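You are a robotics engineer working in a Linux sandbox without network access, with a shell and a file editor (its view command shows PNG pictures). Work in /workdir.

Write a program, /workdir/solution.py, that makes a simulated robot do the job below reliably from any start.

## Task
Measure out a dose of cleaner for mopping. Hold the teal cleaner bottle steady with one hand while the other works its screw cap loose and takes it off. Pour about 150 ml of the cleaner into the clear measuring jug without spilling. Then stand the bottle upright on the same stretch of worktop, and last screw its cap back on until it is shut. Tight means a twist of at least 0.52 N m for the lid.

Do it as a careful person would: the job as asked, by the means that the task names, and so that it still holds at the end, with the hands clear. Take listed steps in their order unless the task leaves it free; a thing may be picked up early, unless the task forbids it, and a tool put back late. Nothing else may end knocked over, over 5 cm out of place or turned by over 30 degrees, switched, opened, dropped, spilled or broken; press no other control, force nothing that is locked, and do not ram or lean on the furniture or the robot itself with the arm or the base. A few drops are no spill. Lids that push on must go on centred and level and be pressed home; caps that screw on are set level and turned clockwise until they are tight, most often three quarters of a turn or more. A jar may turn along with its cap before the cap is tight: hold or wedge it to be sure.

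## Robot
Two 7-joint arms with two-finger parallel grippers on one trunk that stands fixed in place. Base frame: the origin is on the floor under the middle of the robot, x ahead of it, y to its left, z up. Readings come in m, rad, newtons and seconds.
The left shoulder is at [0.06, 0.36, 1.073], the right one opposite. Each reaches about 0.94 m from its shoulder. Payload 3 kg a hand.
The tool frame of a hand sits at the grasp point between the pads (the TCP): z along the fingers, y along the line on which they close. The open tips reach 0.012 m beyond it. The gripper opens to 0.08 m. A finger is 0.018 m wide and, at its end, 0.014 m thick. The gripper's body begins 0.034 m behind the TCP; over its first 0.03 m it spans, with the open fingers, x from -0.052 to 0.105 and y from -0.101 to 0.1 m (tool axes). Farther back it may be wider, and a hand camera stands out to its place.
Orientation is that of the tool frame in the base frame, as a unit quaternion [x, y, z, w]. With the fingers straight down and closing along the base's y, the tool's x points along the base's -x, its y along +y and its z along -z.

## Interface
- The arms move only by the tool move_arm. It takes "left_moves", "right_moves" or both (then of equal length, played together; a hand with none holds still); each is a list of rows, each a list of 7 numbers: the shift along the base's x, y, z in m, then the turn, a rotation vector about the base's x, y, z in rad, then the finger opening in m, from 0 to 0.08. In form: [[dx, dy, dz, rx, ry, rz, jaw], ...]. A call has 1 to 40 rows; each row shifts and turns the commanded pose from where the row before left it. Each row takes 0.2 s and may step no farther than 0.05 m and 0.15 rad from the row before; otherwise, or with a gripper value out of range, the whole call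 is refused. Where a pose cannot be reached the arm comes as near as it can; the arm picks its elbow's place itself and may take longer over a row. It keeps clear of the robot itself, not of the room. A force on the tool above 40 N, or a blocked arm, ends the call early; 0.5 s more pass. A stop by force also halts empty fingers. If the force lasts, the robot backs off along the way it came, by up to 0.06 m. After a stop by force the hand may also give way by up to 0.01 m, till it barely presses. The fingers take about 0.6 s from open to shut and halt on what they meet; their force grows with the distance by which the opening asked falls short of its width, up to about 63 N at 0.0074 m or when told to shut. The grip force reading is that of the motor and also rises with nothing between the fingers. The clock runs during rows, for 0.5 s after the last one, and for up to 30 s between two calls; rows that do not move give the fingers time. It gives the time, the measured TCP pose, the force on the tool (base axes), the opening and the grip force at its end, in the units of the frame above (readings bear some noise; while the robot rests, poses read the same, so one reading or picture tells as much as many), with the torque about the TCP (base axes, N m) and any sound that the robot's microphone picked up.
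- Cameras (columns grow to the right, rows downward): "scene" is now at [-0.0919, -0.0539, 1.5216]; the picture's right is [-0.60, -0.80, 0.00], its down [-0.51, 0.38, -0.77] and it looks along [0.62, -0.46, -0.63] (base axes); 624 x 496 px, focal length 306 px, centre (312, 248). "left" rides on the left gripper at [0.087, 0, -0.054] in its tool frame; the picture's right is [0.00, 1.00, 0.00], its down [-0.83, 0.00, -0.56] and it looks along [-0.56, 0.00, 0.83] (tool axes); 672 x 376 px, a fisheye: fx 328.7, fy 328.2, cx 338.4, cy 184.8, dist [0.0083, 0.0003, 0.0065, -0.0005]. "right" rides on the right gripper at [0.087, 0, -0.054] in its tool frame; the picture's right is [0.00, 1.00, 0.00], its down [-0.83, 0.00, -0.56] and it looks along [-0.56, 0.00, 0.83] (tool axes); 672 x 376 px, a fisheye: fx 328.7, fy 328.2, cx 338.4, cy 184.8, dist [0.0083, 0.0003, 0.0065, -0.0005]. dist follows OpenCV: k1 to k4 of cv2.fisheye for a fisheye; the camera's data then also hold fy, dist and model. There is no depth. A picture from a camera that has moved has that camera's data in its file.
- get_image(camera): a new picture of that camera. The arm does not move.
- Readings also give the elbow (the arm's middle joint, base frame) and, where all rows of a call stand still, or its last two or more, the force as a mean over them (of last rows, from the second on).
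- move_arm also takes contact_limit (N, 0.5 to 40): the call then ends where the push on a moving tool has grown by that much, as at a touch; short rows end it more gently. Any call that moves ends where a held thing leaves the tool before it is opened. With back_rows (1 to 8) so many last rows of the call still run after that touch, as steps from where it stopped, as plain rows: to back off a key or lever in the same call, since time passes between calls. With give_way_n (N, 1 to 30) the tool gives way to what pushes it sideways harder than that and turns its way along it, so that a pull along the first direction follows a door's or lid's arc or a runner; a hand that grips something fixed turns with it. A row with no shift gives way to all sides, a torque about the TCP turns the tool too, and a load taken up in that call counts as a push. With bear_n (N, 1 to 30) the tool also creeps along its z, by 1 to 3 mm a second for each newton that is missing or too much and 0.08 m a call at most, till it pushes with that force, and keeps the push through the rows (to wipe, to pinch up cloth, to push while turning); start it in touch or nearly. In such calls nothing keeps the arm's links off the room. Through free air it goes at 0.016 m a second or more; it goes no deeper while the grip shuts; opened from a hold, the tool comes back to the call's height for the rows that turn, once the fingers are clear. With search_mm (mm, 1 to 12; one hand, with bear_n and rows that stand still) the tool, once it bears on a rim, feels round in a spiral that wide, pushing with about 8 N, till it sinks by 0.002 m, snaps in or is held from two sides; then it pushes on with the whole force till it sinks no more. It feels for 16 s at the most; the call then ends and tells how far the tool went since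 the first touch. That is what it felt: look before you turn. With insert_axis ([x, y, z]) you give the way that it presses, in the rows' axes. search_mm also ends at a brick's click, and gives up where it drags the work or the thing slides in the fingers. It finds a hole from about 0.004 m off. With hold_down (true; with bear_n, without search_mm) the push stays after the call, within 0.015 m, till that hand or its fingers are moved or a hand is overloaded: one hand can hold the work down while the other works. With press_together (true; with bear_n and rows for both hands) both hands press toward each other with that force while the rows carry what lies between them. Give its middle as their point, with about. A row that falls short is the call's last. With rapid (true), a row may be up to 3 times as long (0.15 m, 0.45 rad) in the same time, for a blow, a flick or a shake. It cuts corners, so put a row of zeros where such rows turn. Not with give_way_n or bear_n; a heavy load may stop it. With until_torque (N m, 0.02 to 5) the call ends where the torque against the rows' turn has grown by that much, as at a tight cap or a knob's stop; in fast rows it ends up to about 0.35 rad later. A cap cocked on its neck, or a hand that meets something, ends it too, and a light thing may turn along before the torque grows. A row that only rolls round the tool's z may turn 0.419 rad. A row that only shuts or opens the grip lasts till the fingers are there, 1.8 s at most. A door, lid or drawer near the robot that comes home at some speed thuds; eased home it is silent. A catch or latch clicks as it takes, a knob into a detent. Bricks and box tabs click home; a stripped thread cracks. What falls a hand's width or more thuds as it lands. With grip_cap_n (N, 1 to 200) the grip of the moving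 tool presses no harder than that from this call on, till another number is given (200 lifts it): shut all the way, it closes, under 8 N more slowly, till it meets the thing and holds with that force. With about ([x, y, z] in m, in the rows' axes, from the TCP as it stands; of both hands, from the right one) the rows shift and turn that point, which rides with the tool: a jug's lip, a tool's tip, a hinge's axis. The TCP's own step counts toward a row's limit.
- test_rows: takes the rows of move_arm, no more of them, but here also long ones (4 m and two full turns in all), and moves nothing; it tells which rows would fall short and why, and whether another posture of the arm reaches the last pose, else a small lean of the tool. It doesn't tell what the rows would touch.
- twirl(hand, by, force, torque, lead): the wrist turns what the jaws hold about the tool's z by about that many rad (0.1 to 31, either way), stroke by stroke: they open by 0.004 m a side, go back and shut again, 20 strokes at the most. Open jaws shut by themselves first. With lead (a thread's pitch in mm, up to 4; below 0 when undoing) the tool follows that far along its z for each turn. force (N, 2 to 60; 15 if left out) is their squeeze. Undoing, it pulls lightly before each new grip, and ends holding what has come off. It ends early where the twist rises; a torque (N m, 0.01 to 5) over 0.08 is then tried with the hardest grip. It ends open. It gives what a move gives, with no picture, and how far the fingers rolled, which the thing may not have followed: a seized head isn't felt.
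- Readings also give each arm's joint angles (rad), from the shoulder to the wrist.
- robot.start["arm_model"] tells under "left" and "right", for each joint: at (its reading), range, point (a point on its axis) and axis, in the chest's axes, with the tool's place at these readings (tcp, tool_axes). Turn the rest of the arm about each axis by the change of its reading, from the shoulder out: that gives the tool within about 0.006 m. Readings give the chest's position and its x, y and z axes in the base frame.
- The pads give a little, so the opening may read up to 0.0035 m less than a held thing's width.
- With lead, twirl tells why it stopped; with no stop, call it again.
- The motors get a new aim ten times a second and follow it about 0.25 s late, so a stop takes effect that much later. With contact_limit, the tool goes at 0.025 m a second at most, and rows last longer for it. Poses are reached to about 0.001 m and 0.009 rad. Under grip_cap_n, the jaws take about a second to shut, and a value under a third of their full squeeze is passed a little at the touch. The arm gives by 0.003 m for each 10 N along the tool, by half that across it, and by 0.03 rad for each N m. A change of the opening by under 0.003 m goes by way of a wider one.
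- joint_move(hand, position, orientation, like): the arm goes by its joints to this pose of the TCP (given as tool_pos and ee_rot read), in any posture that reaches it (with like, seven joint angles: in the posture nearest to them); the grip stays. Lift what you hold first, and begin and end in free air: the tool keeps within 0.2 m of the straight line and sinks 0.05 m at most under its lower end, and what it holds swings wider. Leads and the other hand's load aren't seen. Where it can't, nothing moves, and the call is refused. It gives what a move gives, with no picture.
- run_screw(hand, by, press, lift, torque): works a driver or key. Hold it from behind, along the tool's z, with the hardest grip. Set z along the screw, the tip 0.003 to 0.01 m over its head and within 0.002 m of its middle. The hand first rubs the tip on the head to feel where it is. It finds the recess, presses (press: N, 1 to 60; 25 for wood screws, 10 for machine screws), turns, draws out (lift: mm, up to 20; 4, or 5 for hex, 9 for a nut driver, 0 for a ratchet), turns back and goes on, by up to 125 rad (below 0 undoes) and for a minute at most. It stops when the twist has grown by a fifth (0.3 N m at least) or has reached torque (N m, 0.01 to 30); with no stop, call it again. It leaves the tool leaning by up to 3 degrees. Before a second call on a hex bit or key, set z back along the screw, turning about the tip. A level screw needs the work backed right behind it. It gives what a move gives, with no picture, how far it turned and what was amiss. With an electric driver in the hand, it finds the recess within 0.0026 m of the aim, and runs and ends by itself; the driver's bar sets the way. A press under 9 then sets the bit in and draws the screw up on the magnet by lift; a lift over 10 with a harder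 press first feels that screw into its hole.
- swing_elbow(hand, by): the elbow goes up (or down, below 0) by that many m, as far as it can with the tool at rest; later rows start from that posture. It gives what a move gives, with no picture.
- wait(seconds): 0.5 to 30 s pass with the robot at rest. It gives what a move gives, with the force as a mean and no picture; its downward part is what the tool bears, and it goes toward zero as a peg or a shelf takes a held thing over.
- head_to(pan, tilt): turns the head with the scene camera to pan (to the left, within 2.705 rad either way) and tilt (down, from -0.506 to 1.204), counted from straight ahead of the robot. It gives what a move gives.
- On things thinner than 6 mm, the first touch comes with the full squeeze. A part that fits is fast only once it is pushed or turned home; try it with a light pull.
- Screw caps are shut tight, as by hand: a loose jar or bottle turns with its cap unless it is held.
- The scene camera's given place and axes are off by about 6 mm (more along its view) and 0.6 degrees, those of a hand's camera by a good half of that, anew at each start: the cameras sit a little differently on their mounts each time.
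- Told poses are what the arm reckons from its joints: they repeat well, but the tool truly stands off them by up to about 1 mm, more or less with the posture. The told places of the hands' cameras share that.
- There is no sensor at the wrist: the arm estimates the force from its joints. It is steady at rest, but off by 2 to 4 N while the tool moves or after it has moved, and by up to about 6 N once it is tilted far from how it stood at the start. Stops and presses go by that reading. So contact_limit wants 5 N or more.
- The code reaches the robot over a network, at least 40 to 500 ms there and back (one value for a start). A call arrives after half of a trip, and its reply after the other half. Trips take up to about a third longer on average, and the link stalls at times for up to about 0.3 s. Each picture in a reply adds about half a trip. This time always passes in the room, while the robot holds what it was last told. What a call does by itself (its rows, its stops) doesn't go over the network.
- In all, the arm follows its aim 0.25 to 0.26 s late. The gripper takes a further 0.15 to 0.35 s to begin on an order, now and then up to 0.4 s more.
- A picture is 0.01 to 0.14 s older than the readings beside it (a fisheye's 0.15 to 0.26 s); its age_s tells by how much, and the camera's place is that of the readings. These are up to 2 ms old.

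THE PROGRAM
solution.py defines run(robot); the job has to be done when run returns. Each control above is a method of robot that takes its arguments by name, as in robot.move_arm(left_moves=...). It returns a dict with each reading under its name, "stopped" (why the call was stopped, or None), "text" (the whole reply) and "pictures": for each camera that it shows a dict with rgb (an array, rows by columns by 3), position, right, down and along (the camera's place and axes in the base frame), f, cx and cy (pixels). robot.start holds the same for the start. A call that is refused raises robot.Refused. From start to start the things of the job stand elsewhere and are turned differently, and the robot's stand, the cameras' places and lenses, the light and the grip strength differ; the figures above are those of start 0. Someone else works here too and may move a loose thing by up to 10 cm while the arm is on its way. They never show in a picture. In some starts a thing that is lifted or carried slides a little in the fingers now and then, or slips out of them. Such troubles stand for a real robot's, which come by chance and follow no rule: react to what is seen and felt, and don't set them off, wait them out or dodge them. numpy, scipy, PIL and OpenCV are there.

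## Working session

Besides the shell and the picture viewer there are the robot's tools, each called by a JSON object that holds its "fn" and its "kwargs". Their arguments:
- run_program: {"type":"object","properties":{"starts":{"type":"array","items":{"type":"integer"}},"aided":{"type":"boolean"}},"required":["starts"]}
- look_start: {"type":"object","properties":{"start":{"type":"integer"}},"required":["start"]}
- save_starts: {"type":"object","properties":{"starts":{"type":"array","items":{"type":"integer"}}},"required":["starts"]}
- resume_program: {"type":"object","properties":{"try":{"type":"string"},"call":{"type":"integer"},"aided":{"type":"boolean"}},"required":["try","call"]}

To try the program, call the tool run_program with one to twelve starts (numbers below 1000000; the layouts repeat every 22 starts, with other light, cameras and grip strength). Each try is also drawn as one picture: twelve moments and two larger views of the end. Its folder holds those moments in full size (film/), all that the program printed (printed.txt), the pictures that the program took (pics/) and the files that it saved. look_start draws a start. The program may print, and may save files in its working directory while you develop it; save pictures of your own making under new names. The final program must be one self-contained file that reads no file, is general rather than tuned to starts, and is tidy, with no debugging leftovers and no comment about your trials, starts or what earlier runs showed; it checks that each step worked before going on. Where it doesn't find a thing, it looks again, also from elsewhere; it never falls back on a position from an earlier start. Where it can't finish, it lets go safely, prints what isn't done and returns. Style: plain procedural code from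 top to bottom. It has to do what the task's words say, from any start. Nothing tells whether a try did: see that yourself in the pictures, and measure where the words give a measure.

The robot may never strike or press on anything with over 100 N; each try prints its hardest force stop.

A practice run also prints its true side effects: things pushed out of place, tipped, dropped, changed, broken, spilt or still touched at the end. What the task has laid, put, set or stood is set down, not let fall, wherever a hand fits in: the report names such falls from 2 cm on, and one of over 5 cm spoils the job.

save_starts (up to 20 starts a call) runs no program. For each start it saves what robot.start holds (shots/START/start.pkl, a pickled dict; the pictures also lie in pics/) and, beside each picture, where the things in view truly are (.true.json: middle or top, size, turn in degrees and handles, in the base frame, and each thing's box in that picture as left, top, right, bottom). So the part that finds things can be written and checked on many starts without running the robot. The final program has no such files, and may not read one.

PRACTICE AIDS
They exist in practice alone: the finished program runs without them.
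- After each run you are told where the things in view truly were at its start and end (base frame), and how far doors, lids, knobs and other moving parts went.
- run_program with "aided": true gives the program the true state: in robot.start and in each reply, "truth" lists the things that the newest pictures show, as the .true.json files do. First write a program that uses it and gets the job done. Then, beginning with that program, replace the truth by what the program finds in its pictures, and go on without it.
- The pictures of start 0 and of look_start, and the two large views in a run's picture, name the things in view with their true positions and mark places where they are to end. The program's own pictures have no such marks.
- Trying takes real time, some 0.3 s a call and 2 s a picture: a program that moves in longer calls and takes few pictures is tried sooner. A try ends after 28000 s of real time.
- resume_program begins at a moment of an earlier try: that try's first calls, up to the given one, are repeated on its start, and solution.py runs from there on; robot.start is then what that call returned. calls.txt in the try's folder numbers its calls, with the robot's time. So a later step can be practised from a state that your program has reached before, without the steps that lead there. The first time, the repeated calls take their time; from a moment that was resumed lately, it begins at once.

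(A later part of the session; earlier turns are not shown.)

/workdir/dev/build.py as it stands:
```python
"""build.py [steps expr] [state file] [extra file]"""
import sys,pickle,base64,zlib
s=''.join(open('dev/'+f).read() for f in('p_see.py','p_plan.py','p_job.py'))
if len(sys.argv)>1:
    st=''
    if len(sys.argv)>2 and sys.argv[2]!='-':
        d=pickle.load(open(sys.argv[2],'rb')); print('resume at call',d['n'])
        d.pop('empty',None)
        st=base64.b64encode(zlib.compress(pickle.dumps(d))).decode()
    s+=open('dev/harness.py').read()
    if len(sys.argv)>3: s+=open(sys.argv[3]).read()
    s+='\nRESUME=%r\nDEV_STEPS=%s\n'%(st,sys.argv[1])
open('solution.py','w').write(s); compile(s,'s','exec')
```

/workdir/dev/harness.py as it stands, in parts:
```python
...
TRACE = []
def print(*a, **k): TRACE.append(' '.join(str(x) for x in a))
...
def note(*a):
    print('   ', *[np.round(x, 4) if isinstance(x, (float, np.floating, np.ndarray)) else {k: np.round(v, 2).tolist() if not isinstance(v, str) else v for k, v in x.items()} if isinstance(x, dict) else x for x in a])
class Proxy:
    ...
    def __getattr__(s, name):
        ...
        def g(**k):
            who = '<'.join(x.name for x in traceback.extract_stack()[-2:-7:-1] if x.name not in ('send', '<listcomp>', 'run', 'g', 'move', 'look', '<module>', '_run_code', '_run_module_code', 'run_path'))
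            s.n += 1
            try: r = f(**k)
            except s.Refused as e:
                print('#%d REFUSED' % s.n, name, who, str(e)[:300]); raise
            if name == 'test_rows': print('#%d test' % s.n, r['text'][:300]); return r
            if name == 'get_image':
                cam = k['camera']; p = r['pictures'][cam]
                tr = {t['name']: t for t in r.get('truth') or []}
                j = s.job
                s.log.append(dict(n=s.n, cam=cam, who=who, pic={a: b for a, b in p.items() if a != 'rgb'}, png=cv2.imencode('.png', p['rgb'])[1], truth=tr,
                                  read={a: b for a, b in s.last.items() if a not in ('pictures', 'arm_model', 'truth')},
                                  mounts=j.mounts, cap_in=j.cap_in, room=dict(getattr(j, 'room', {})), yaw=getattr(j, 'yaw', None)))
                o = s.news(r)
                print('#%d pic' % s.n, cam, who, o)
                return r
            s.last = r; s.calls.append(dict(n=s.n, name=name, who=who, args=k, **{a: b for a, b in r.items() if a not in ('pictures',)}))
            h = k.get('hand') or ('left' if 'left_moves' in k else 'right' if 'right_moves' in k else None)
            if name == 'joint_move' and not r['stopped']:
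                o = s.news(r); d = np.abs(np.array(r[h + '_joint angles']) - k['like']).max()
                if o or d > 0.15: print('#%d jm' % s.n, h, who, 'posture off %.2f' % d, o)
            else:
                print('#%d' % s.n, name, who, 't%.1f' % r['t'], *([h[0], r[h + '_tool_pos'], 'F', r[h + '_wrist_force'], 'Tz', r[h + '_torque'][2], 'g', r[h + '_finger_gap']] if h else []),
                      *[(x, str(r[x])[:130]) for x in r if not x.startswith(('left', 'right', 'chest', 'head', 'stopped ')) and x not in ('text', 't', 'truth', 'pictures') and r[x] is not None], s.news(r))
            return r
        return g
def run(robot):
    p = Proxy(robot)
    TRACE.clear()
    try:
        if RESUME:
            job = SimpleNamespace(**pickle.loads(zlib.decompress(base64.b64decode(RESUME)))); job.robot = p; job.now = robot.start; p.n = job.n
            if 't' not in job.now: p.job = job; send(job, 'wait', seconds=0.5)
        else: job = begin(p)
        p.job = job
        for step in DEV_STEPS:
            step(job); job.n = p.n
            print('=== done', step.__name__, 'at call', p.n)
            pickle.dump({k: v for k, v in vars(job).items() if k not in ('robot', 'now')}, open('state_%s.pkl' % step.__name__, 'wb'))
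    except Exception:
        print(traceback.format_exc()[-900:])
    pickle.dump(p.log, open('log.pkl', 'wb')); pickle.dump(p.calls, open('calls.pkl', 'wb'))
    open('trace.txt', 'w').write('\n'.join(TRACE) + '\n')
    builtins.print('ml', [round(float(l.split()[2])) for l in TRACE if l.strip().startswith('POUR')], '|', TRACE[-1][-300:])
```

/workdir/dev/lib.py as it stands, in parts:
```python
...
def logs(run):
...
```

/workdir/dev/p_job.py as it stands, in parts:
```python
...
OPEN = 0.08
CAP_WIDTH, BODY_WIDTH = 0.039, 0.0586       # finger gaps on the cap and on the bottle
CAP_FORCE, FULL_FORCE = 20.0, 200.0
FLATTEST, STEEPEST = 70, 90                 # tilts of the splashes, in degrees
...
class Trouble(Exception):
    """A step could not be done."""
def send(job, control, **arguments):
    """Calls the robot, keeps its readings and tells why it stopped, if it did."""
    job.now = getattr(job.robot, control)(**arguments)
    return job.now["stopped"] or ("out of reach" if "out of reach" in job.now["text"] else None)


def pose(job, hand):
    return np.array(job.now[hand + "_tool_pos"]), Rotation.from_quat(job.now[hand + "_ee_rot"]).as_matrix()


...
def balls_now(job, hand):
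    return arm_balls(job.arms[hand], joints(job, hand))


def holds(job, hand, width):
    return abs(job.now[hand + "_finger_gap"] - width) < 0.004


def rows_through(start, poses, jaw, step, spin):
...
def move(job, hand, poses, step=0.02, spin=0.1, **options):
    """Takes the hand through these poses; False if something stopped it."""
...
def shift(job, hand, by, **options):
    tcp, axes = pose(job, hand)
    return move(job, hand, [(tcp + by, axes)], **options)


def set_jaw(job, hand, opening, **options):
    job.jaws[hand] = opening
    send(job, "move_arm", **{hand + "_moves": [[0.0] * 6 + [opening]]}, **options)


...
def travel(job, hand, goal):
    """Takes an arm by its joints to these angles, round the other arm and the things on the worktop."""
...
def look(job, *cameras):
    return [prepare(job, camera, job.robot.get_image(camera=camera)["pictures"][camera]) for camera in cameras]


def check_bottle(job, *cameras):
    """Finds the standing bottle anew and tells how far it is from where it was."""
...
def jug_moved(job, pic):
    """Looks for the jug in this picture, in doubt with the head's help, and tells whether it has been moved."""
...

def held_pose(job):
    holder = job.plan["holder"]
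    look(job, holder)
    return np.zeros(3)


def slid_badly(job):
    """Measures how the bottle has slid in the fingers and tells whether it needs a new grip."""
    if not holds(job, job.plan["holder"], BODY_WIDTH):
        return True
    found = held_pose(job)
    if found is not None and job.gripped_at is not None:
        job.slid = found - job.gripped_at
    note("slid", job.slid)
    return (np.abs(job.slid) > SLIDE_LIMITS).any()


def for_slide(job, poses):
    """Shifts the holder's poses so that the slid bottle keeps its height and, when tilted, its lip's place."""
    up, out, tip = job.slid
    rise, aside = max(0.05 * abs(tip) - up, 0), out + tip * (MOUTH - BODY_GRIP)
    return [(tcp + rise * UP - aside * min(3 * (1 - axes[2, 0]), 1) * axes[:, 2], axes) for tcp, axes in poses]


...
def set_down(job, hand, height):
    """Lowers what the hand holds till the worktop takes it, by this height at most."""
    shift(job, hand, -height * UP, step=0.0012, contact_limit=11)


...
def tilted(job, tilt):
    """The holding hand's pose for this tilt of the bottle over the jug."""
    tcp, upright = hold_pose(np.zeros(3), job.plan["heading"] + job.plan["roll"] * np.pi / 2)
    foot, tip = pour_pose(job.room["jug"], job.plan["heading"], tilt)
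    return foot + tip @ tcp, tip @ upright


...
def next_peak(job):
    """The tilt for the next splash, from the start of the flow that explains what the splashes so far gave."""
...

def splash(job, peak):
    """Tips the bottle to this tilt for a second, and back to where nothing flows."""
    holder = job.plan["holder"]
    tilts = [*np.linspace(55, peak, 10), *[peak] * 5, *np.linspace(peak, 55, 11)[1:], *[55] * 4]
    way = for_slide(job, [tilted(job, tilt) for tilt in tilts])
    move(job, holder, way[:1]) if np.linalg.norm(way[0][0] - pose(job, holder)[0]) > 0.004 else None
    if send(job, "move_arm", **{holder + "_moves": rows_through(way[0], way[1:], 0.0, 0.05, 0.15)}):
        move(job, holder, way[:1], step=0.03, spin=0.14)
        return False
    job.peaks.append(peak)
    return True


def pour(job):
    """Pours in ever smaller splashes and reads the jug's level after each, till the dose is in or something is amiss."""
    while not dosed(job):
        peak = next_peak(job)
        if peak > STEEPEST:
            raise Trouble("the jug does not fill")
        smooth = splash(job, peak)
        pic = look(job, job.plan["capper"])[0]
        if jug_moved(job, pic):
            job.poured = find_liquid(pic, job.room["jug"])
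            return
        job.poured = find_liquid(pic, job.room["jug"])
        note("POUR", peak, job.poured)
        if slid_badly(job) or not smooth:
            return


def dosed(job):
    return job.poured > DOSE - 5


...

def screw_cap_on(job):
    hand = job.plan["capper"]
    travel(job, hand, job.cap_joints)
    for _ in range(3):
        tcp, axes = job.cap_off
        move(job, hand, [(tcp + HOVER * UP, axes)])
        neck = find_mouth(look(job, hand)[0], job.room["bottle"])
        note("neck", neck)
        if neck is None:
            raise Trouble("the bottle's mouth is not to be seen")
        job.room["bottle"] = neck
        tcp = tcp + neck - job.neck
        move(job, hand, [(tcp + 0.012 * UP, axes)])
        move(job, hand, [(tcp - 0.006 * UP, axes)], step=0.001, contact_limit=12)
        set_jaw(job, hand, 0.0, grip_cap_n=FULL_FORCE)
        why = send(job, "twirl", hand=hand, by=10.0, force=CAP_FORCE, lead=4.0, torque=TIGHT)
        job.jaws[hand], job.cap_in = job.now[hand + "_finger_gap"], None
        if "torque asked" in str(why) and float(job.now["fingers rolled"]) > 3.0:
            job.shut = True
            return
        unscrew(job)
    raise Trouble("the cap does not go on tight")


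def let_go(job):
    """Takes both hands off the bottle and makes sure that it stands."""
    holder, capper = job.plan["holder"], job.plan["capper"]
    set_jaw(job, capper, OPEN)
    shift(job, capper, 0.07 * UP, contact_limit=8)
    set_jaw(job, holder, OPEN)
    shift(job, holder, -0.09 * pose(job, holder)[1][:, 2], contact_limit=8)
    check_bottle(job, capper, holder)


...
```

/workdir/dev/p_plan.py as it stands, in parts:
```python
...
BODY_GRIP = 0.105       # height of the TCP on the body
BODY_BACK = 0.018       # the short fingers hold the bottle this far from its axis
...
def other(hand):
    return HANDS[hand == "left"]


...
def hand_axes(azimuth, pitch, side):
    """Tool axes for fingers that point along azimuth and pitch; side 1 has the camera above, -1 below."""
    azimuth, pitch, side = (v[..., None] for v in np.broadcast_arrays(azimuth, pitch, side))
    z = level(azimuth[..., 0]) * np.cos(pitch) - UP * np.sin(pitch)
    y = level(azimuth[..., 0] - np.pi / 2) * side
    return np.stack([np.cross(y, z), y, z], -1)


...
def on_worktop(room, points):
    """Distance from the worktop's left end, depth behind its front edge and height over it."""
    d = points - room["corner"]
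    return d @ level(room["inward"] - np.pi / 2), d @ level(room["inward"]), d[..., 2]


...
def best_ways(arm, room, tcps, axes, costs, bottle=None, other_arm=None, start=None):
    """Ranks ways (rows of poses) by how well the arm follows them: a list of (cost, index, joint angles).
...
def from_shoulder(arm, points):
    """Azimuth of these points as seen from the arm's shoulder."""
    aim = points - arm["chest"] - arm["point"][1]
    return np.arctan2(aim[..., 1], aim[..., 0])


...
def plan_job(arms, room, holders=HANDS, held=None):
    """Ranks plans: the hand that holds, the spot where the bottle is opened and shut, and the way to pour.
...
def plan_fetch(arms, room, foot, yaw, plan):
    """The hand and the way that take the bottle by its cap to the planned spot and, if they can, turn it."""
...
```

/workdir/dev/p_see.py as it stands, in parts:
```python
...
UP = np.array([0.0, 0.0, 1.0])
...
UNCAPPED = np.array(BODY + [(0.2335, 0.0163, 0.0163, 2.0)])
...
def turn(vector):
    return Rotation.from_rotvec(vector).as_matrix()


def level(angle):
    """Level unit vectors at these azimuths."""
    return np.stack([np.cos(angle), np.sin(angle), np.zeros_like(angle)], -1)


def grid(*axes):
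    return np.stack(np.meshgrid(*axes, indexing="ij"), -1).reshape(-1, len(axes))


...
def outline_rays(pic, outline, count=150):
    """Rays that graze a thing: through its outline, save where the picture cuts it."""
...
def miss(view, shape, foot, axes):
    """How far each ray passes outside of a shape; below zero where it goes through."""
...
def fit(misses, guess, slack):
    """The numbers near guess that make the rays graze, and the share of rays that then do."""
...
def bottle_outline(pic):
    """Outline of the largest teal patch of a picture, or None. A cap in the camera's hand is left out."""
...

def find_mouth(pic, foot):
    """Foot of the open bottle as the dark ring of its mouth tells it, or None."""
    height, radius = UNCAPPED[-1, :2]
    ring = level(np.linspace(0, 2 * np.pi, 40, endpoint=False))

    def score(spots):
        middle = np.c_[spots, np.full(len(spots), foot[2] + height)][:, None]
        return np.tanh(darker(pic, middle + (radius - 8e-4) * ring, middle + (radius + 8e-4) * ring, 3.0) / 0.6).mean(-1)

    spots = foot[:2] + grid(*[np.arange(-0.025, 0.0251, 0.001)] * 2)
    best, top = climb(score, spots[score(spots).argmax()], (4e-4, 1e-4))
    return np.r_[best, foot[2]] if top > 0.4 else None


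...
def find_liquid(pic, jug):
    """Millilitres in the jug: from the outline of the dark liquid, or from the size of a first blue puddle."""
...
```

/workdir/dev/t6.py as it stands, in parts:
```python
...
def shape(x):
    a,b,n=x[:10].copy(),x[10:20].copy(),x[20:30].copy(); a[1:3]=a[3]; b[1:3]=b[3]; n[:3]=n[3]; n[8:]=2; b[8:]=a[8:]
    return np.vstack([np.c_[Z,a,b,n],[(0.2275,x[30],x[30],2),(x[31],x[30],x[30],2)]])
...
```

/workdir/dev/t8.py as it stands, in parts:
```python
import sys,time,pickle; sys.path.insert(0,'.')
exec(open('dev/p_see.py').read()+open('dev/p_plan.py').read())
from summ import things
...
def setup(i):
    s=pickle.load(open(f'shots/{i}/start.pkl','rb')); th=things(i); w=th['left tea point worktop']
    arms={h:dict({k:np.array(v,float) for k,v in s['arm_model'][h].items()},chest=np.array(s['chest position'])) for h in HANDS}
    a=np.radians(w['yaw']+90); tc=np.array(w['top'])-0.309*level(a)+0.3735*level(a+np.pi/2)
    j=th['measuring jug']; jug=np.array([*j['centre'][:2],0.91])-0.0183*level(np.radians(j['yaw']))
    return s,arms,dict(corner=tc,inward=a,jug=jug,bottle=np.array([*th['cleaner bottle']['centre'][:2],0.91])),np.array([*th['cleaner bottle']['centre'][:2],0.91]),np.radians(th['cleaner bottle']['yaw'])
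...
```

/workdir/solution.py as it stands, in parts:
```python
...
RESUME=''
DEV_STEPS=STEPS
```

View /workdir/m0.png

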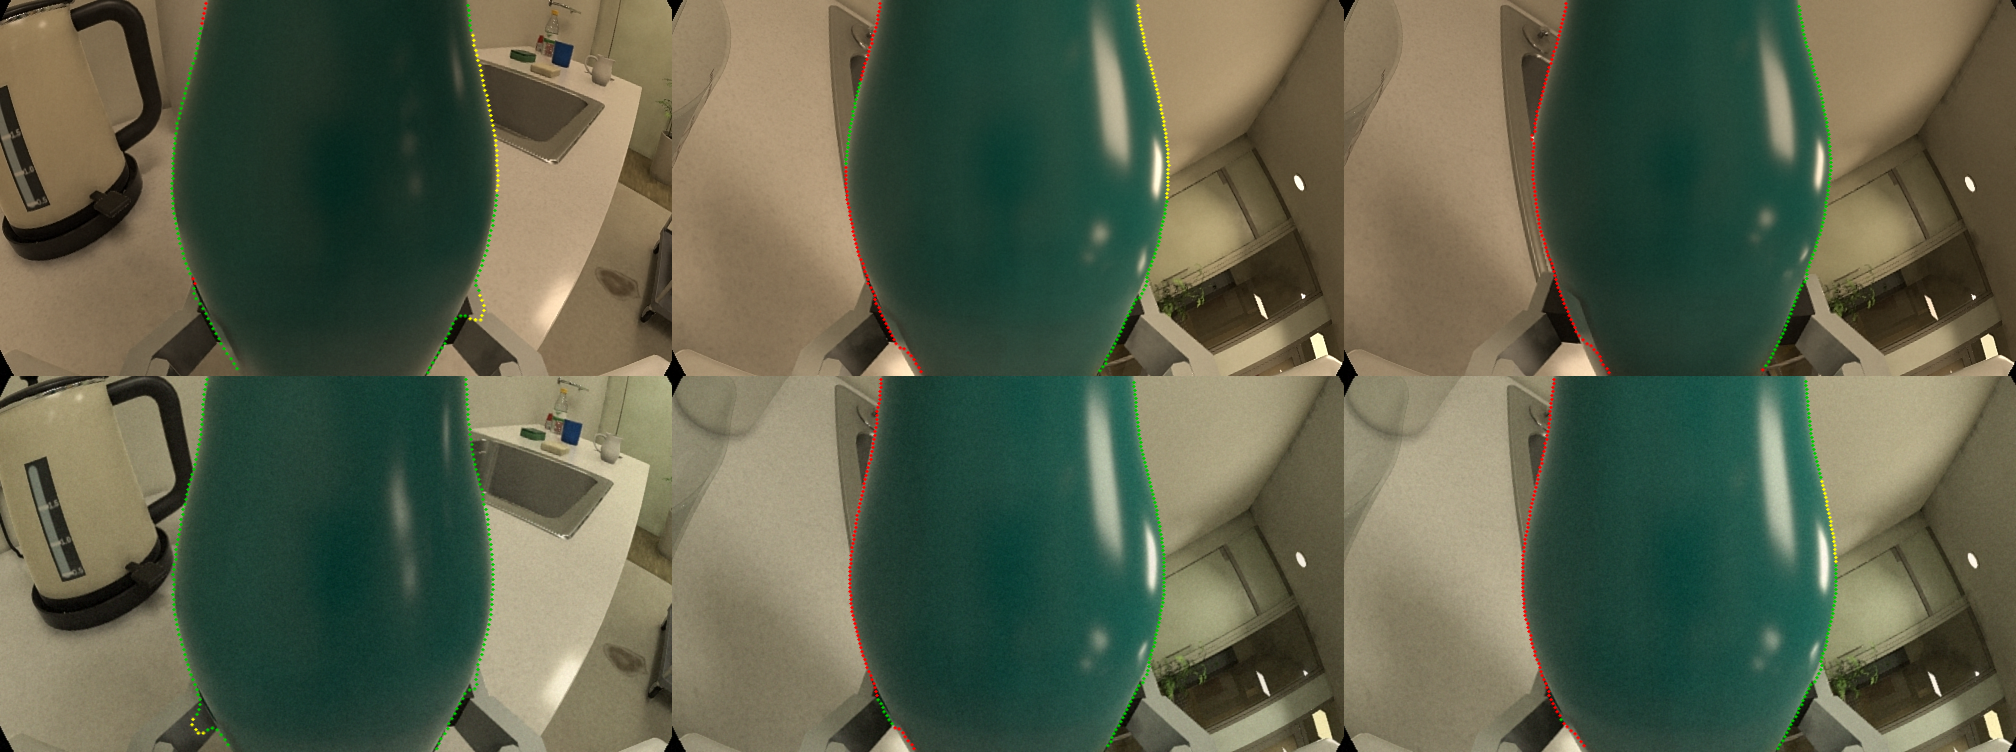

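```bash
cd /workdir && python3 - <<'EOF'
s=open('dev/p_see.py').read()
s=s.replace('''def find_mouth(''','''def find_held(pic, tcp, axes, foot):
    """How far the bottle between the fingers is up, out and tipped from this foot (tool axes), or None."""
    outline = bottle_outline(pic)
    if outline is None:
        return None
    view = outline_rays(pic, outline[outline[:, 1] < 0.72 * pic["bright"].shape[0]])
    upright = np.array([(0, 0, 1), (0, -1, 0), (1, 0, 0)])

    def misses(x):
        turned = axes @ turn([x[4], -x[2], x[5]])
        return 3 * miss(view, UNCAPPED, tcp + axes @ [x[0], x[3], x[1]] + turned @ foot, turned @ upright)

    fits = [fit(misses, np.r_[up, np.zeros(5)], np.array([0.03, 0.01, 0.2, 0.002, 0.05, 0.02])) for up in (0.0, -0.02)]
    best = min(fits, key=lambda found: np.abs(misses(found[0])).mean())
    return best[0][:3] if best[1] > 0.6 else None


def find_mouth(''')
open('dev/p_see.py','w').write(s)
EOF
cat > dev/h1.py <<'EOF'
exec(open('/workdir/dev/lib.py').read())
import os
for run in sorted(sum([glob.glob(f'runs/{r}*') for r in sys.argv[1:]],[])):
    run=os.path.basename(run); L=logs(run); P=[p for p in L.values() if p['e']['who'].startswith('held_pose')]; print(run); ref=None; last=None
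    for p in P:
        tcp,R=p['tool']; t=time.time(); f=find_held(p,tcp,R,np.array([-BODY_GRIP,0,BODY_BACK])); t=time.time()-t
        T=p['e']['truth'].get('cleaner bottle'); rel=(np.array(T['centre'])-tcp)@R-[0.124-BODY_GRIP,0,BODY_BACK] if T else np.zeros(3)
        if f is None: print('  None',p['e']['n']); continue
        g='grip_body' in p['e']['who']
        if g: ref=f,rel
        d=f-ref[0]
        print('  #%d %s'%(p['e']['n'],'GRIP abs %s'%(f*[1e3,1e3,57.3]).round(1) if g else ''),'fit',(d*[1e3,1e3,57.3]).round(1),'centre',(1e3*np.array([d[0]-BODY_BACK*d[2],d[1]+(0.124-BODY_GRIP)*d[2]])).round(1),'true',(1e3*(rel-ref[1]))[::2].round(1),'tilt',T and T['tilt'],'gap',p['e']['read'][p['e']['cam']+'_finger_gap'],'%.1fs'%t)
EOF
python3 dev/h1.py 022
```

```text
022_start11
  #27 GRIP abs [ 2.8 -2.5  4.4] fit [0. 0. 0.] centre [0. 0.] true [0. 0.] tilt 0 gap 0.0597 0.1s
022_start17
  #32 GRIP abs [ 4.2 -0.5  3.6] fit [0. 0. 0.] centre [0. 0.] true [0. 0.] tilt 0 gap 0.0598 0.1s
022_start19
  #26 GRIP abs [ 1.9 -1.6  2.8] fit [0. 0. 0.] centre [0. 0.] true [0. 0.] tilt 0 gap 0.0599 0.2s
  #45  fit [1.3 0.7 1.1] centre [0.9 1.1] true [0.8 1.6] tilt 1 gap 0.0599 0.2s
  #48  fit [0.6 0.7 0.7] centre [0.4 0.9] true [0.3 0.7] tilt 1 gap 0.0599 0.2s
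  #51  fit [-0.8  0.9  0.4] centre [-0.9  1.1] true [0.7 0.4] tilt 55 gap 0.0599 0.1s
  #55  fit [-0.8  0.9  0.4] centre [-1.  1.] true [0.6 0.4] tilt 55 gap 0.0599 0.2s
  #58  fit [-0.7  1.1  0.6] centre [-0.9  1.3] true [0.3 0.9] tilt 55 gap 0.0599 0.2s
  #61  fit [-0.6  0.7  0.5] centre [-0.7  0.9] true [0.5 0.6] tilt 55 gap 0.0599 0.2s
  #64  fit [-0.7  0.8  0.4] centre [-0.8  1. ] true [0.6 0.7] tilt 55 gap 0.0599 0.1s
  #67  fit [-0.8  0.9  0.5] centre [-0.9  1. ] true [0.4 1.1] tilt 55 gap 0.0599 0.2s
  #70  fit [-1.   1.   0.3] centre [-1.1  1.1] true [0.1 0.6] tilt 55 gap 0.0599 0.2s
  #73  fit [-0.8  0.7  0.6] centre [-1.   0.9] true [0.8 0.6] tilt 55 gap 0.0599 0.2s
  #76  fit [-0.7  0.7  0.7] centre [-0.9  0.9] true [0.2 0.3] tilt 55 gap 0.0599 0.2s
  #79  fit [-0.4  0.8  0.7] centre [-0.6  1.1] true [0.5 1.1] tilt 55 gap 0.0599 0.2s
  #81  fit [0.5 0.6 0.8] centre [0.2 0.9] true [1.  0.4] tilt 1 gap 0.0599 0.2s
  #83  fit [ 0.7 -0.2  1.3] centre [0.3 0.2] true [0.8 0.6] tilt 1 gap 0.0599 0.2s
  #92 GRIP abs [ 1.6 -1.9  2.9] fit [0. 0. 0.] centre [0. 0.] true [0. 0.] tilt 0 gap 0.0602 0.2s
022_start6
  #30 GRIP abs [ 4.5 -1.3  3.5] fit [0. 0. 0.] centre [0. 0.] true [0. 0.] tilt 0 gap 0.0597 0.1s
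  #51  fit [ 1.  -0.1  1.1] centre [0.7 0.3] true [-0.1  0.8] tilt 1 gap 0.0597 0.1s
  #54  fit [ 0.9 -0.   0.7] centre [0.7 0.2] true [ 0.3 -0.5] tilt 0 gap 0.0597 0.2s
  #57  fit [-0.1  0.4  0.5] centre [-0.2  0.6] true [0.8 0.3] tilt 55 gap 0.0597 0.2s
  #61  fit [-0.   0.4  0.5] centre [-0.2  0.5] true [ 0.3 -0.2] tilt 55 gap 0.0597 0.1s
  #64  fit [-0.2  0.6  0.5] centre [-0.4  0.8] true [0.6 0.3] tilt 55 gap 0.0597 0.1s
  #67  fit [-0.   0.8  0.5] centre [-0.2  0.9] true [ 0.5 -0.1] tilt 55 gap 0.0597 0.1s
  #70  fit [-0.3  0.5  0.6] centre [-0.5  0.7] true [-0.1  0.1] tilt 55 gap 0.0597 0.2s
  #73  fit [-0.5  4.   2. ] centre [-1.2  4.7] true [-0.4  4.4] tilt 55 gap 0.0588 0.2s
  #76  fit [-0.5  3.9  2. ] centre [-1.1  4.6] true [-0.6  4.5] tilt 55 gap 0.0588 0.2s
  #79  fit [0.2 3.9 2.2] centre [-0.5  4.6] true [0.1 4.3] tilt 55 gap 0.0588 0.2s
  #82  fit [-0.3  4.1  1.9] centre [-0.9  4.7] true [-0.5  4.7] tilt 55 gap 0.0588 0.2s
  #85  fit [-0.4  4.1  2.1] centre [-1.1  4.8] true [-0.8  4.1] tilt 55 gap 0.0588 0.1s
  #87  fit [0.8 4.5 2. ] centre [0.2 5.2] true [-0.8  4.4] tilt 1 gap 0.0588 0.1s
  #89  fit [0.5 4.2 1.6] centre [-0.   4.7] true [-0.2  4.7] tilt 2 gap 0.0588 0.1s
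  #104 GRIP abs [ 3.9 -3.6  3.4] fit [0. 0. 0.] centre [0. 0.] true [0. 0.] tilt 0 gap 0.06 0.1s
```

```bash
cd /workdir && python3 - <<'EOF'
s=open('dev/p_job.py').read()
def rep(a,b):
    global s
    assert a in s, a
    s=s.replace(a,b)
def between(a,b): return s[s.index(a):s.index(b)]
rep("0.039, 0.0586       #","0.039, 0.059        #")
rep(between("def held_pose","def slid_badly"),'''def held_pose(job):
    holder = job.plan["holder"]
    return find_held(look(job, holder)[0], *pose(job, holder), np.array([-BODY_GRIP, 0, BODY_BACK]))


''')
rep(between("def splash","def dosed"),'''def splash(job, peak):
    """Tips the bottle to this tilt for a second, and back to where nothing flows; False if it is stopped."""
    holder = job.plan["holder"]
    tilts = [*np.linspace(55, peak, 10), *[peak] * 5, *np.linspace(peak, 55, 11)[1:], *[55] * 4]
    way = for_slide(job, [tilted(job, tilt) for tilt in tilts])
    if send(job, "move_arm", **{holder + "_moves": rows_through(pose(job, holder), way, 0.0, 0.05, 0.15)}):
        move(job, holder, way[:1], step=0.03, spin=0.14)
        return False
    job.peaks.append(peak)
    return True


def pour(job):
    """Pours in ever smaller splashes and reads the level after each, till the dose is in or something is amiss."""
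    while not dosed(job):
        peak = next_peak(job)
        if peak > STEEPEST:
            raise Trouble("the jug does not fill")
        smooth = splash(job, peak)
        pic = look(job, job.plan["capper"])[0]
        moved = jug_moved(job, pic)
        job.poured = find_liquid(pic, job.room["jug"])
        note("POUR", peak, job.poured)
        if slid_badly(job) or moved or not smooth:
            return


''')
rep(s[s.index("def let_go"):],'''def put_cap_down(job):
    """Sets a cap that can't go back on its bottle down on a free part of the worktop."""
    hand, room = job.cap_in, job.room
    places = grid(np.arange(0.1, 0.7, 0.04), [0.08, 0.16])
    tcp = room["corner"] + places @ [level(room["inward"] - np.pi / 2), level(room["inward"])] + 0.05 * UP
    axes = hand_axes(from_shoulder(job.arms[hand], tcp), np.pi / 2, -1)
    ways = best_ways(job.arms[hand], room, tcp[:, None], axes[:, None], np.zeros(len(tcp)), room["bottle"],
                     balls_now(job, other(hand)))
    if not ways:
        raise Trouble("there is no place for the cap")
    travel(job, hand, ways[0][2][0])
    set_down(job, hand, 0.04)
    job.cap_in = None


def let_go(job):
    """Takes both hands off the bottle, once it stands, and makes sure that it does."""
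    if job.plan is None or job.lifted:
        return
    holder, capper = job.plan["holder"], job.plan["capper"]
    if job.cap_in and holds(job, capper, CAP_WIDTH):
        put_cap_down(job)
    set_jaw(job, capper, OPEN)
    shift(job, capper, 0.07 * UP, contact_limit=8)
    set_jaw(job, holder, OPEN)
    shift(job, holder, -0.09 * pose(job, holder)[1][:, 2], contact_limit=8)
    check_bottle(job, capper, holder)


def attempt(job, *steps):
    """Does these steps in order, up to one that fails, and tells whether all were done."""
    try:
        for step in steps:
            step(job)
    except (Trouble, job.robot.Refused) as why:
        print(f"Could not {step.__name__.replace('_', ' ')}: {why}.")
        return False
    return True


def run(robot):
    job = begin(robot)
    clear = True
    if attempt(job, survey):
        for _ in range(2):
            attempt(job, take_hold, take_cap_off, measure_out)
            attempt(job, stand_bottle, screw_cap_on)
            clear = attempt(job, let_go) and not job.lifted
            if dosed(job) or not (clear and job.shut):
                break
    print(f"The jug holds about {job.poured:.0f} ml of cleaner.")
    for done, lack in ((dosed(job), "the dose is not measured out"), (job.shut, "the cap is not on tight"),
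                       (clear, "the bottle is not seen to stand free on the worktop")):
        if not done:
            print(f"Not done: {lack}.")
''')
rep('''def screw_cap_on(job):
    hand = job.plan["capper"]
''','''def screw_cap_on(job):
    """Sets the cap level on the neck and turns it till it is tight; undoes it again if it binds too soon."""
    hand = job.cap_in
    if hand is None:
        return
''')
open('dev/p_job.py','w').write(s)

s=open('dev/harness.py').read()
a=s[s.index("def run(robot):"):]
s=s.replace(a,'''real_run, real_begin, real_attempt = run, begin, attempt
def begin(robot):
    if RESUME:
        job = SimpleNamespace(**pickle.loads(zlib.decompress(base64.b64decode(RESUME)))); job.robot = robot; job.now = robot.start; robot.n = job.n
        if 't' not in job.now: robot.job = job; send(job, 'wait', seconds=0.5)
    else: job = real_begin(robot)
    robot.job = job
    return job
def attempt(job, *steps):
    for step in steps:
        if not real_attempt(job, step): return False
        job.n = job.robot.n
        print('=== done', step.__name__, 'at call', job.n)
        pickle.dump({k: v for k, v in vars(job).items() if k not in ('robot', 'now')}, open('state_%s.pkl' % step.__name__, 'wb'))
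    return True
def run(robot):
    p = Proxy(robot)
    TRACE.clear()
    try:
        if DEV_STEPS is None: real_run(p)
        else: attempt(begin(p), *DEV_STEPS)
    except Exception:
        print('CRASH', traceback.format_exc()[-900:])
    pickle.dump(p.log, open('log.pkl', 'wb')); pickle.dump(p.calls, open('calls.pkl', 'wb'))
    open('trace.txt', 'w').write('\\n'.join(TRACE) + '\\n')
    builtins.print('ml', [round(float(l.split()[2])) for l in TRACE if l.strip().startswith('POUR')], '|', *[l[-300:] for l in TRACE if l.startswith(('Could', 'Not', 'CRASH'))])
''').replace("'g', 'move', 'look',","'g', 'move', 'look', 'attempt', '<genexpr>',")
open('dev/harness.py','w').write(s)
EOF
cat > dev/x7.py <<'EOF'
def exp(job):
    h = job.plan['holder']; tcp, axes = pose(job, h)
    set_jaw(job, h, OPEN)
    for up, out, tip in [(0,0,0),(-0.01,0,0),(-0.022,0,0),(-0.035,0.005,0),(0,0.012,0),(0,0.008,0.17),(-0.015,0.01,0.2),(0,0.012,-0.1),(0.01,0.003,0),(0,0,0)]:
        A = axes @ turn([0, tip, 0]); p = tcp - A @ [up, 0, out]
        move(job, h, [(p, A)], step=0.01, contact_limit=8)
        f = held_pose(job)
        print('Not', (up,out,tip), None if f is None else (f - job.gripped_at).round(4), '\n')
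EOF
python3 dev/build.py '[exp]' runs/022_start19/state_take_hold.pkl dev/x7.py
```

```text
resume at call 26
```

{"fn": "resume_program", "kwargs": {"try": "022_start19", "call": 26, "aided": true}}

```text
start 19: the program ran to its end; ended at 75 s after 21 calls; force stops 0; side effects: none; picture: runs/023_start19/film.png
truly, at the start (base frame, m): cleaner bottle middle [0.617, 0.212, 1.034], turned -160.0 degrees; measuring jug middle [0.702, -0.018, 0.982], turned 132.0 degrees; left tea point worktop top [0.838, 0.122, 0.91], turned -90.0 degrees; lid middle [0.617, 0.212, 1.149], turned -160.0 degrees
truly, at the end (base frame, m): cleaner bottle middle [0.607, 0.138, 1.034], turned 140.0 degrees; measuring jug middle [0.702, -0.018, 0.982], turned 132.0 degrees; left tea point worktop top [0.838, 0.122, 0.91], turned -90.0 degrees; lid middle [0.607, 0.138, 1.149], turned 140.0 degrees; kettle switch middle [0.821, 0.185, 0.948], turned to 0.0 degrees (shut 0.0, open 14.0); kettle middle [0.918, 0.209, 1.024], turned -90.0 degrees; kettle lid middle [0.919, 0.237, 1.125], turned to -0.0 degrees (shut 0.0, open 82.0); kettle base middle [0.918, 0.24, 0.921], turned -90.0 degrees; kitchen roll middle [0.937, -0.098, 1.025], turned 180.0 degrees
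truly, parts that move: kettle lid turns from 0 (shut) to 82 (open) degrees: -0 at the start, -0 to -0 on the way, -0 at the end; kettle switch turns from 0 (shut) to 14 (open) degrees: 0 at the start, 0 to 0 on the way, 0 at the end
ml [] | Not (0, 0, 0) [ 0.0029 -0.0014  0.0538] 
 Not (-0.01, 0, 0) [-0.0075  0.0024 -0.0091] 
 Not (-0.022, 0, 0) [-0.0209 -0.0045  0.0638] 
 Not (-0.035, 0.005, 0) [-0.0323 -0.0031  0.0846] 
 Not (0, 0.012, 0) [0.0023 0.0098 0.0614] 
 Not (0, 0.008, 0.17) [0.0022 0.0063 0.2296] 
 Not (-0.015, 0.01, 0.2) [-0.0126  0.0088  0.2276] 
 Not (0, 0.012, -0.1) [ 0.0014  0.0087 -0.0314] 
 Not (0.01, 0.003, 0) [0.0117 0.002  0.0336] 
 Not (0, 0, 0) [ 0.0017 -0.0016  0.0531]
```

```bash
cd /workdir && cat > dev/t14.py <<'EOF'
"""planner on shuffled, jittered layouts; then the held replan, as is and with the jug moved"""
exec(open('dev/t8.py').read().split("if __name__")[0])
S=[setup(i) for i in range(22)]; rng=np.random.default_rng(int(sys.argv[1]))
for n in range(int(sys.argv[2])):
    i,j,k=rng.integers(22,size=3); s,arms,room,b,yaw=S[i]; room=dict(room)
    P=lambda u,d:room['corner']+u*level(room['inward']-np.pi/2)+d*level(room['inward'])
    ju=np.array(on_worktop(S[j][2],S[j][2]['jug']))[:2]+rng.normal(size=2)*0.03; bu=np.array(on_worktop(S[k][2],S[k][3]))[:2]+rng.normal(size=2)*0.03
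    ju=np.clip(ju,[0.3,0.06],[0.73,0.38]); bu=np.clip(bu,[0.04,0.04],[0.6,0.26])
    if np.linalg.norm(ju-bu)<0.2: continue
    room['jug'],room['bottle']=P(*ju),P(*bu); t=time.time()
    o='stand %d %s jug %s bottle %s: '%(i,np.array(on_worktop(room,arms['left']['chest']))[:2],ju,bu)
    Q=plan_job(arms,room)
    if not Q: print(o,'NONE',flush=True); continue
    p=Q[0]; f=plan_fetch(arms,room,room['bottle'],rng.uniform(0,3.14),p)
    o+='%s %.1f fetch %s'%(p['holder'],p['cost'],'%.1f'%f['cost'] if f else 'NONE')
    room['bottle']=p['spot']+[*rng.normal(size=2)*0.003,0]; held=p['joints'][1],p['azimuth']+rng.normal()*0.05
    H=plan_job(arms,room,[p['holder']],held); o+=' held %s'%('%.1f'%H[0]['cost'] if H else 'NONE')
    m=room['jug']+rng.uniform(0.04,0.1)*level(rng.uniform(0,6.3))
    if on_worktop(room,m)[1]>0.055 and on_worktop(room,m)[0]<0.73 and np.linalg.norm(m-room['bottle'])>0.14:
        room['jug']=m; H=plan_job(arms,room,[p['holder']],held); o+=' moved %s %s'%(np.array(on_worktop(room,m))[:2],'%.1f'%H[0]['cost'] if H else 'NONE')
    print(o,'%.0fs'%(time.time()-t),flush=True)
EOF
OMP_NUM_THREADS=1 nohup python3 dev/t14.py 1 120 > /tmp/t14.txt 2>&1 &
cd /workdir && python3 dev/build.py None
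```

```text
(no output)
```

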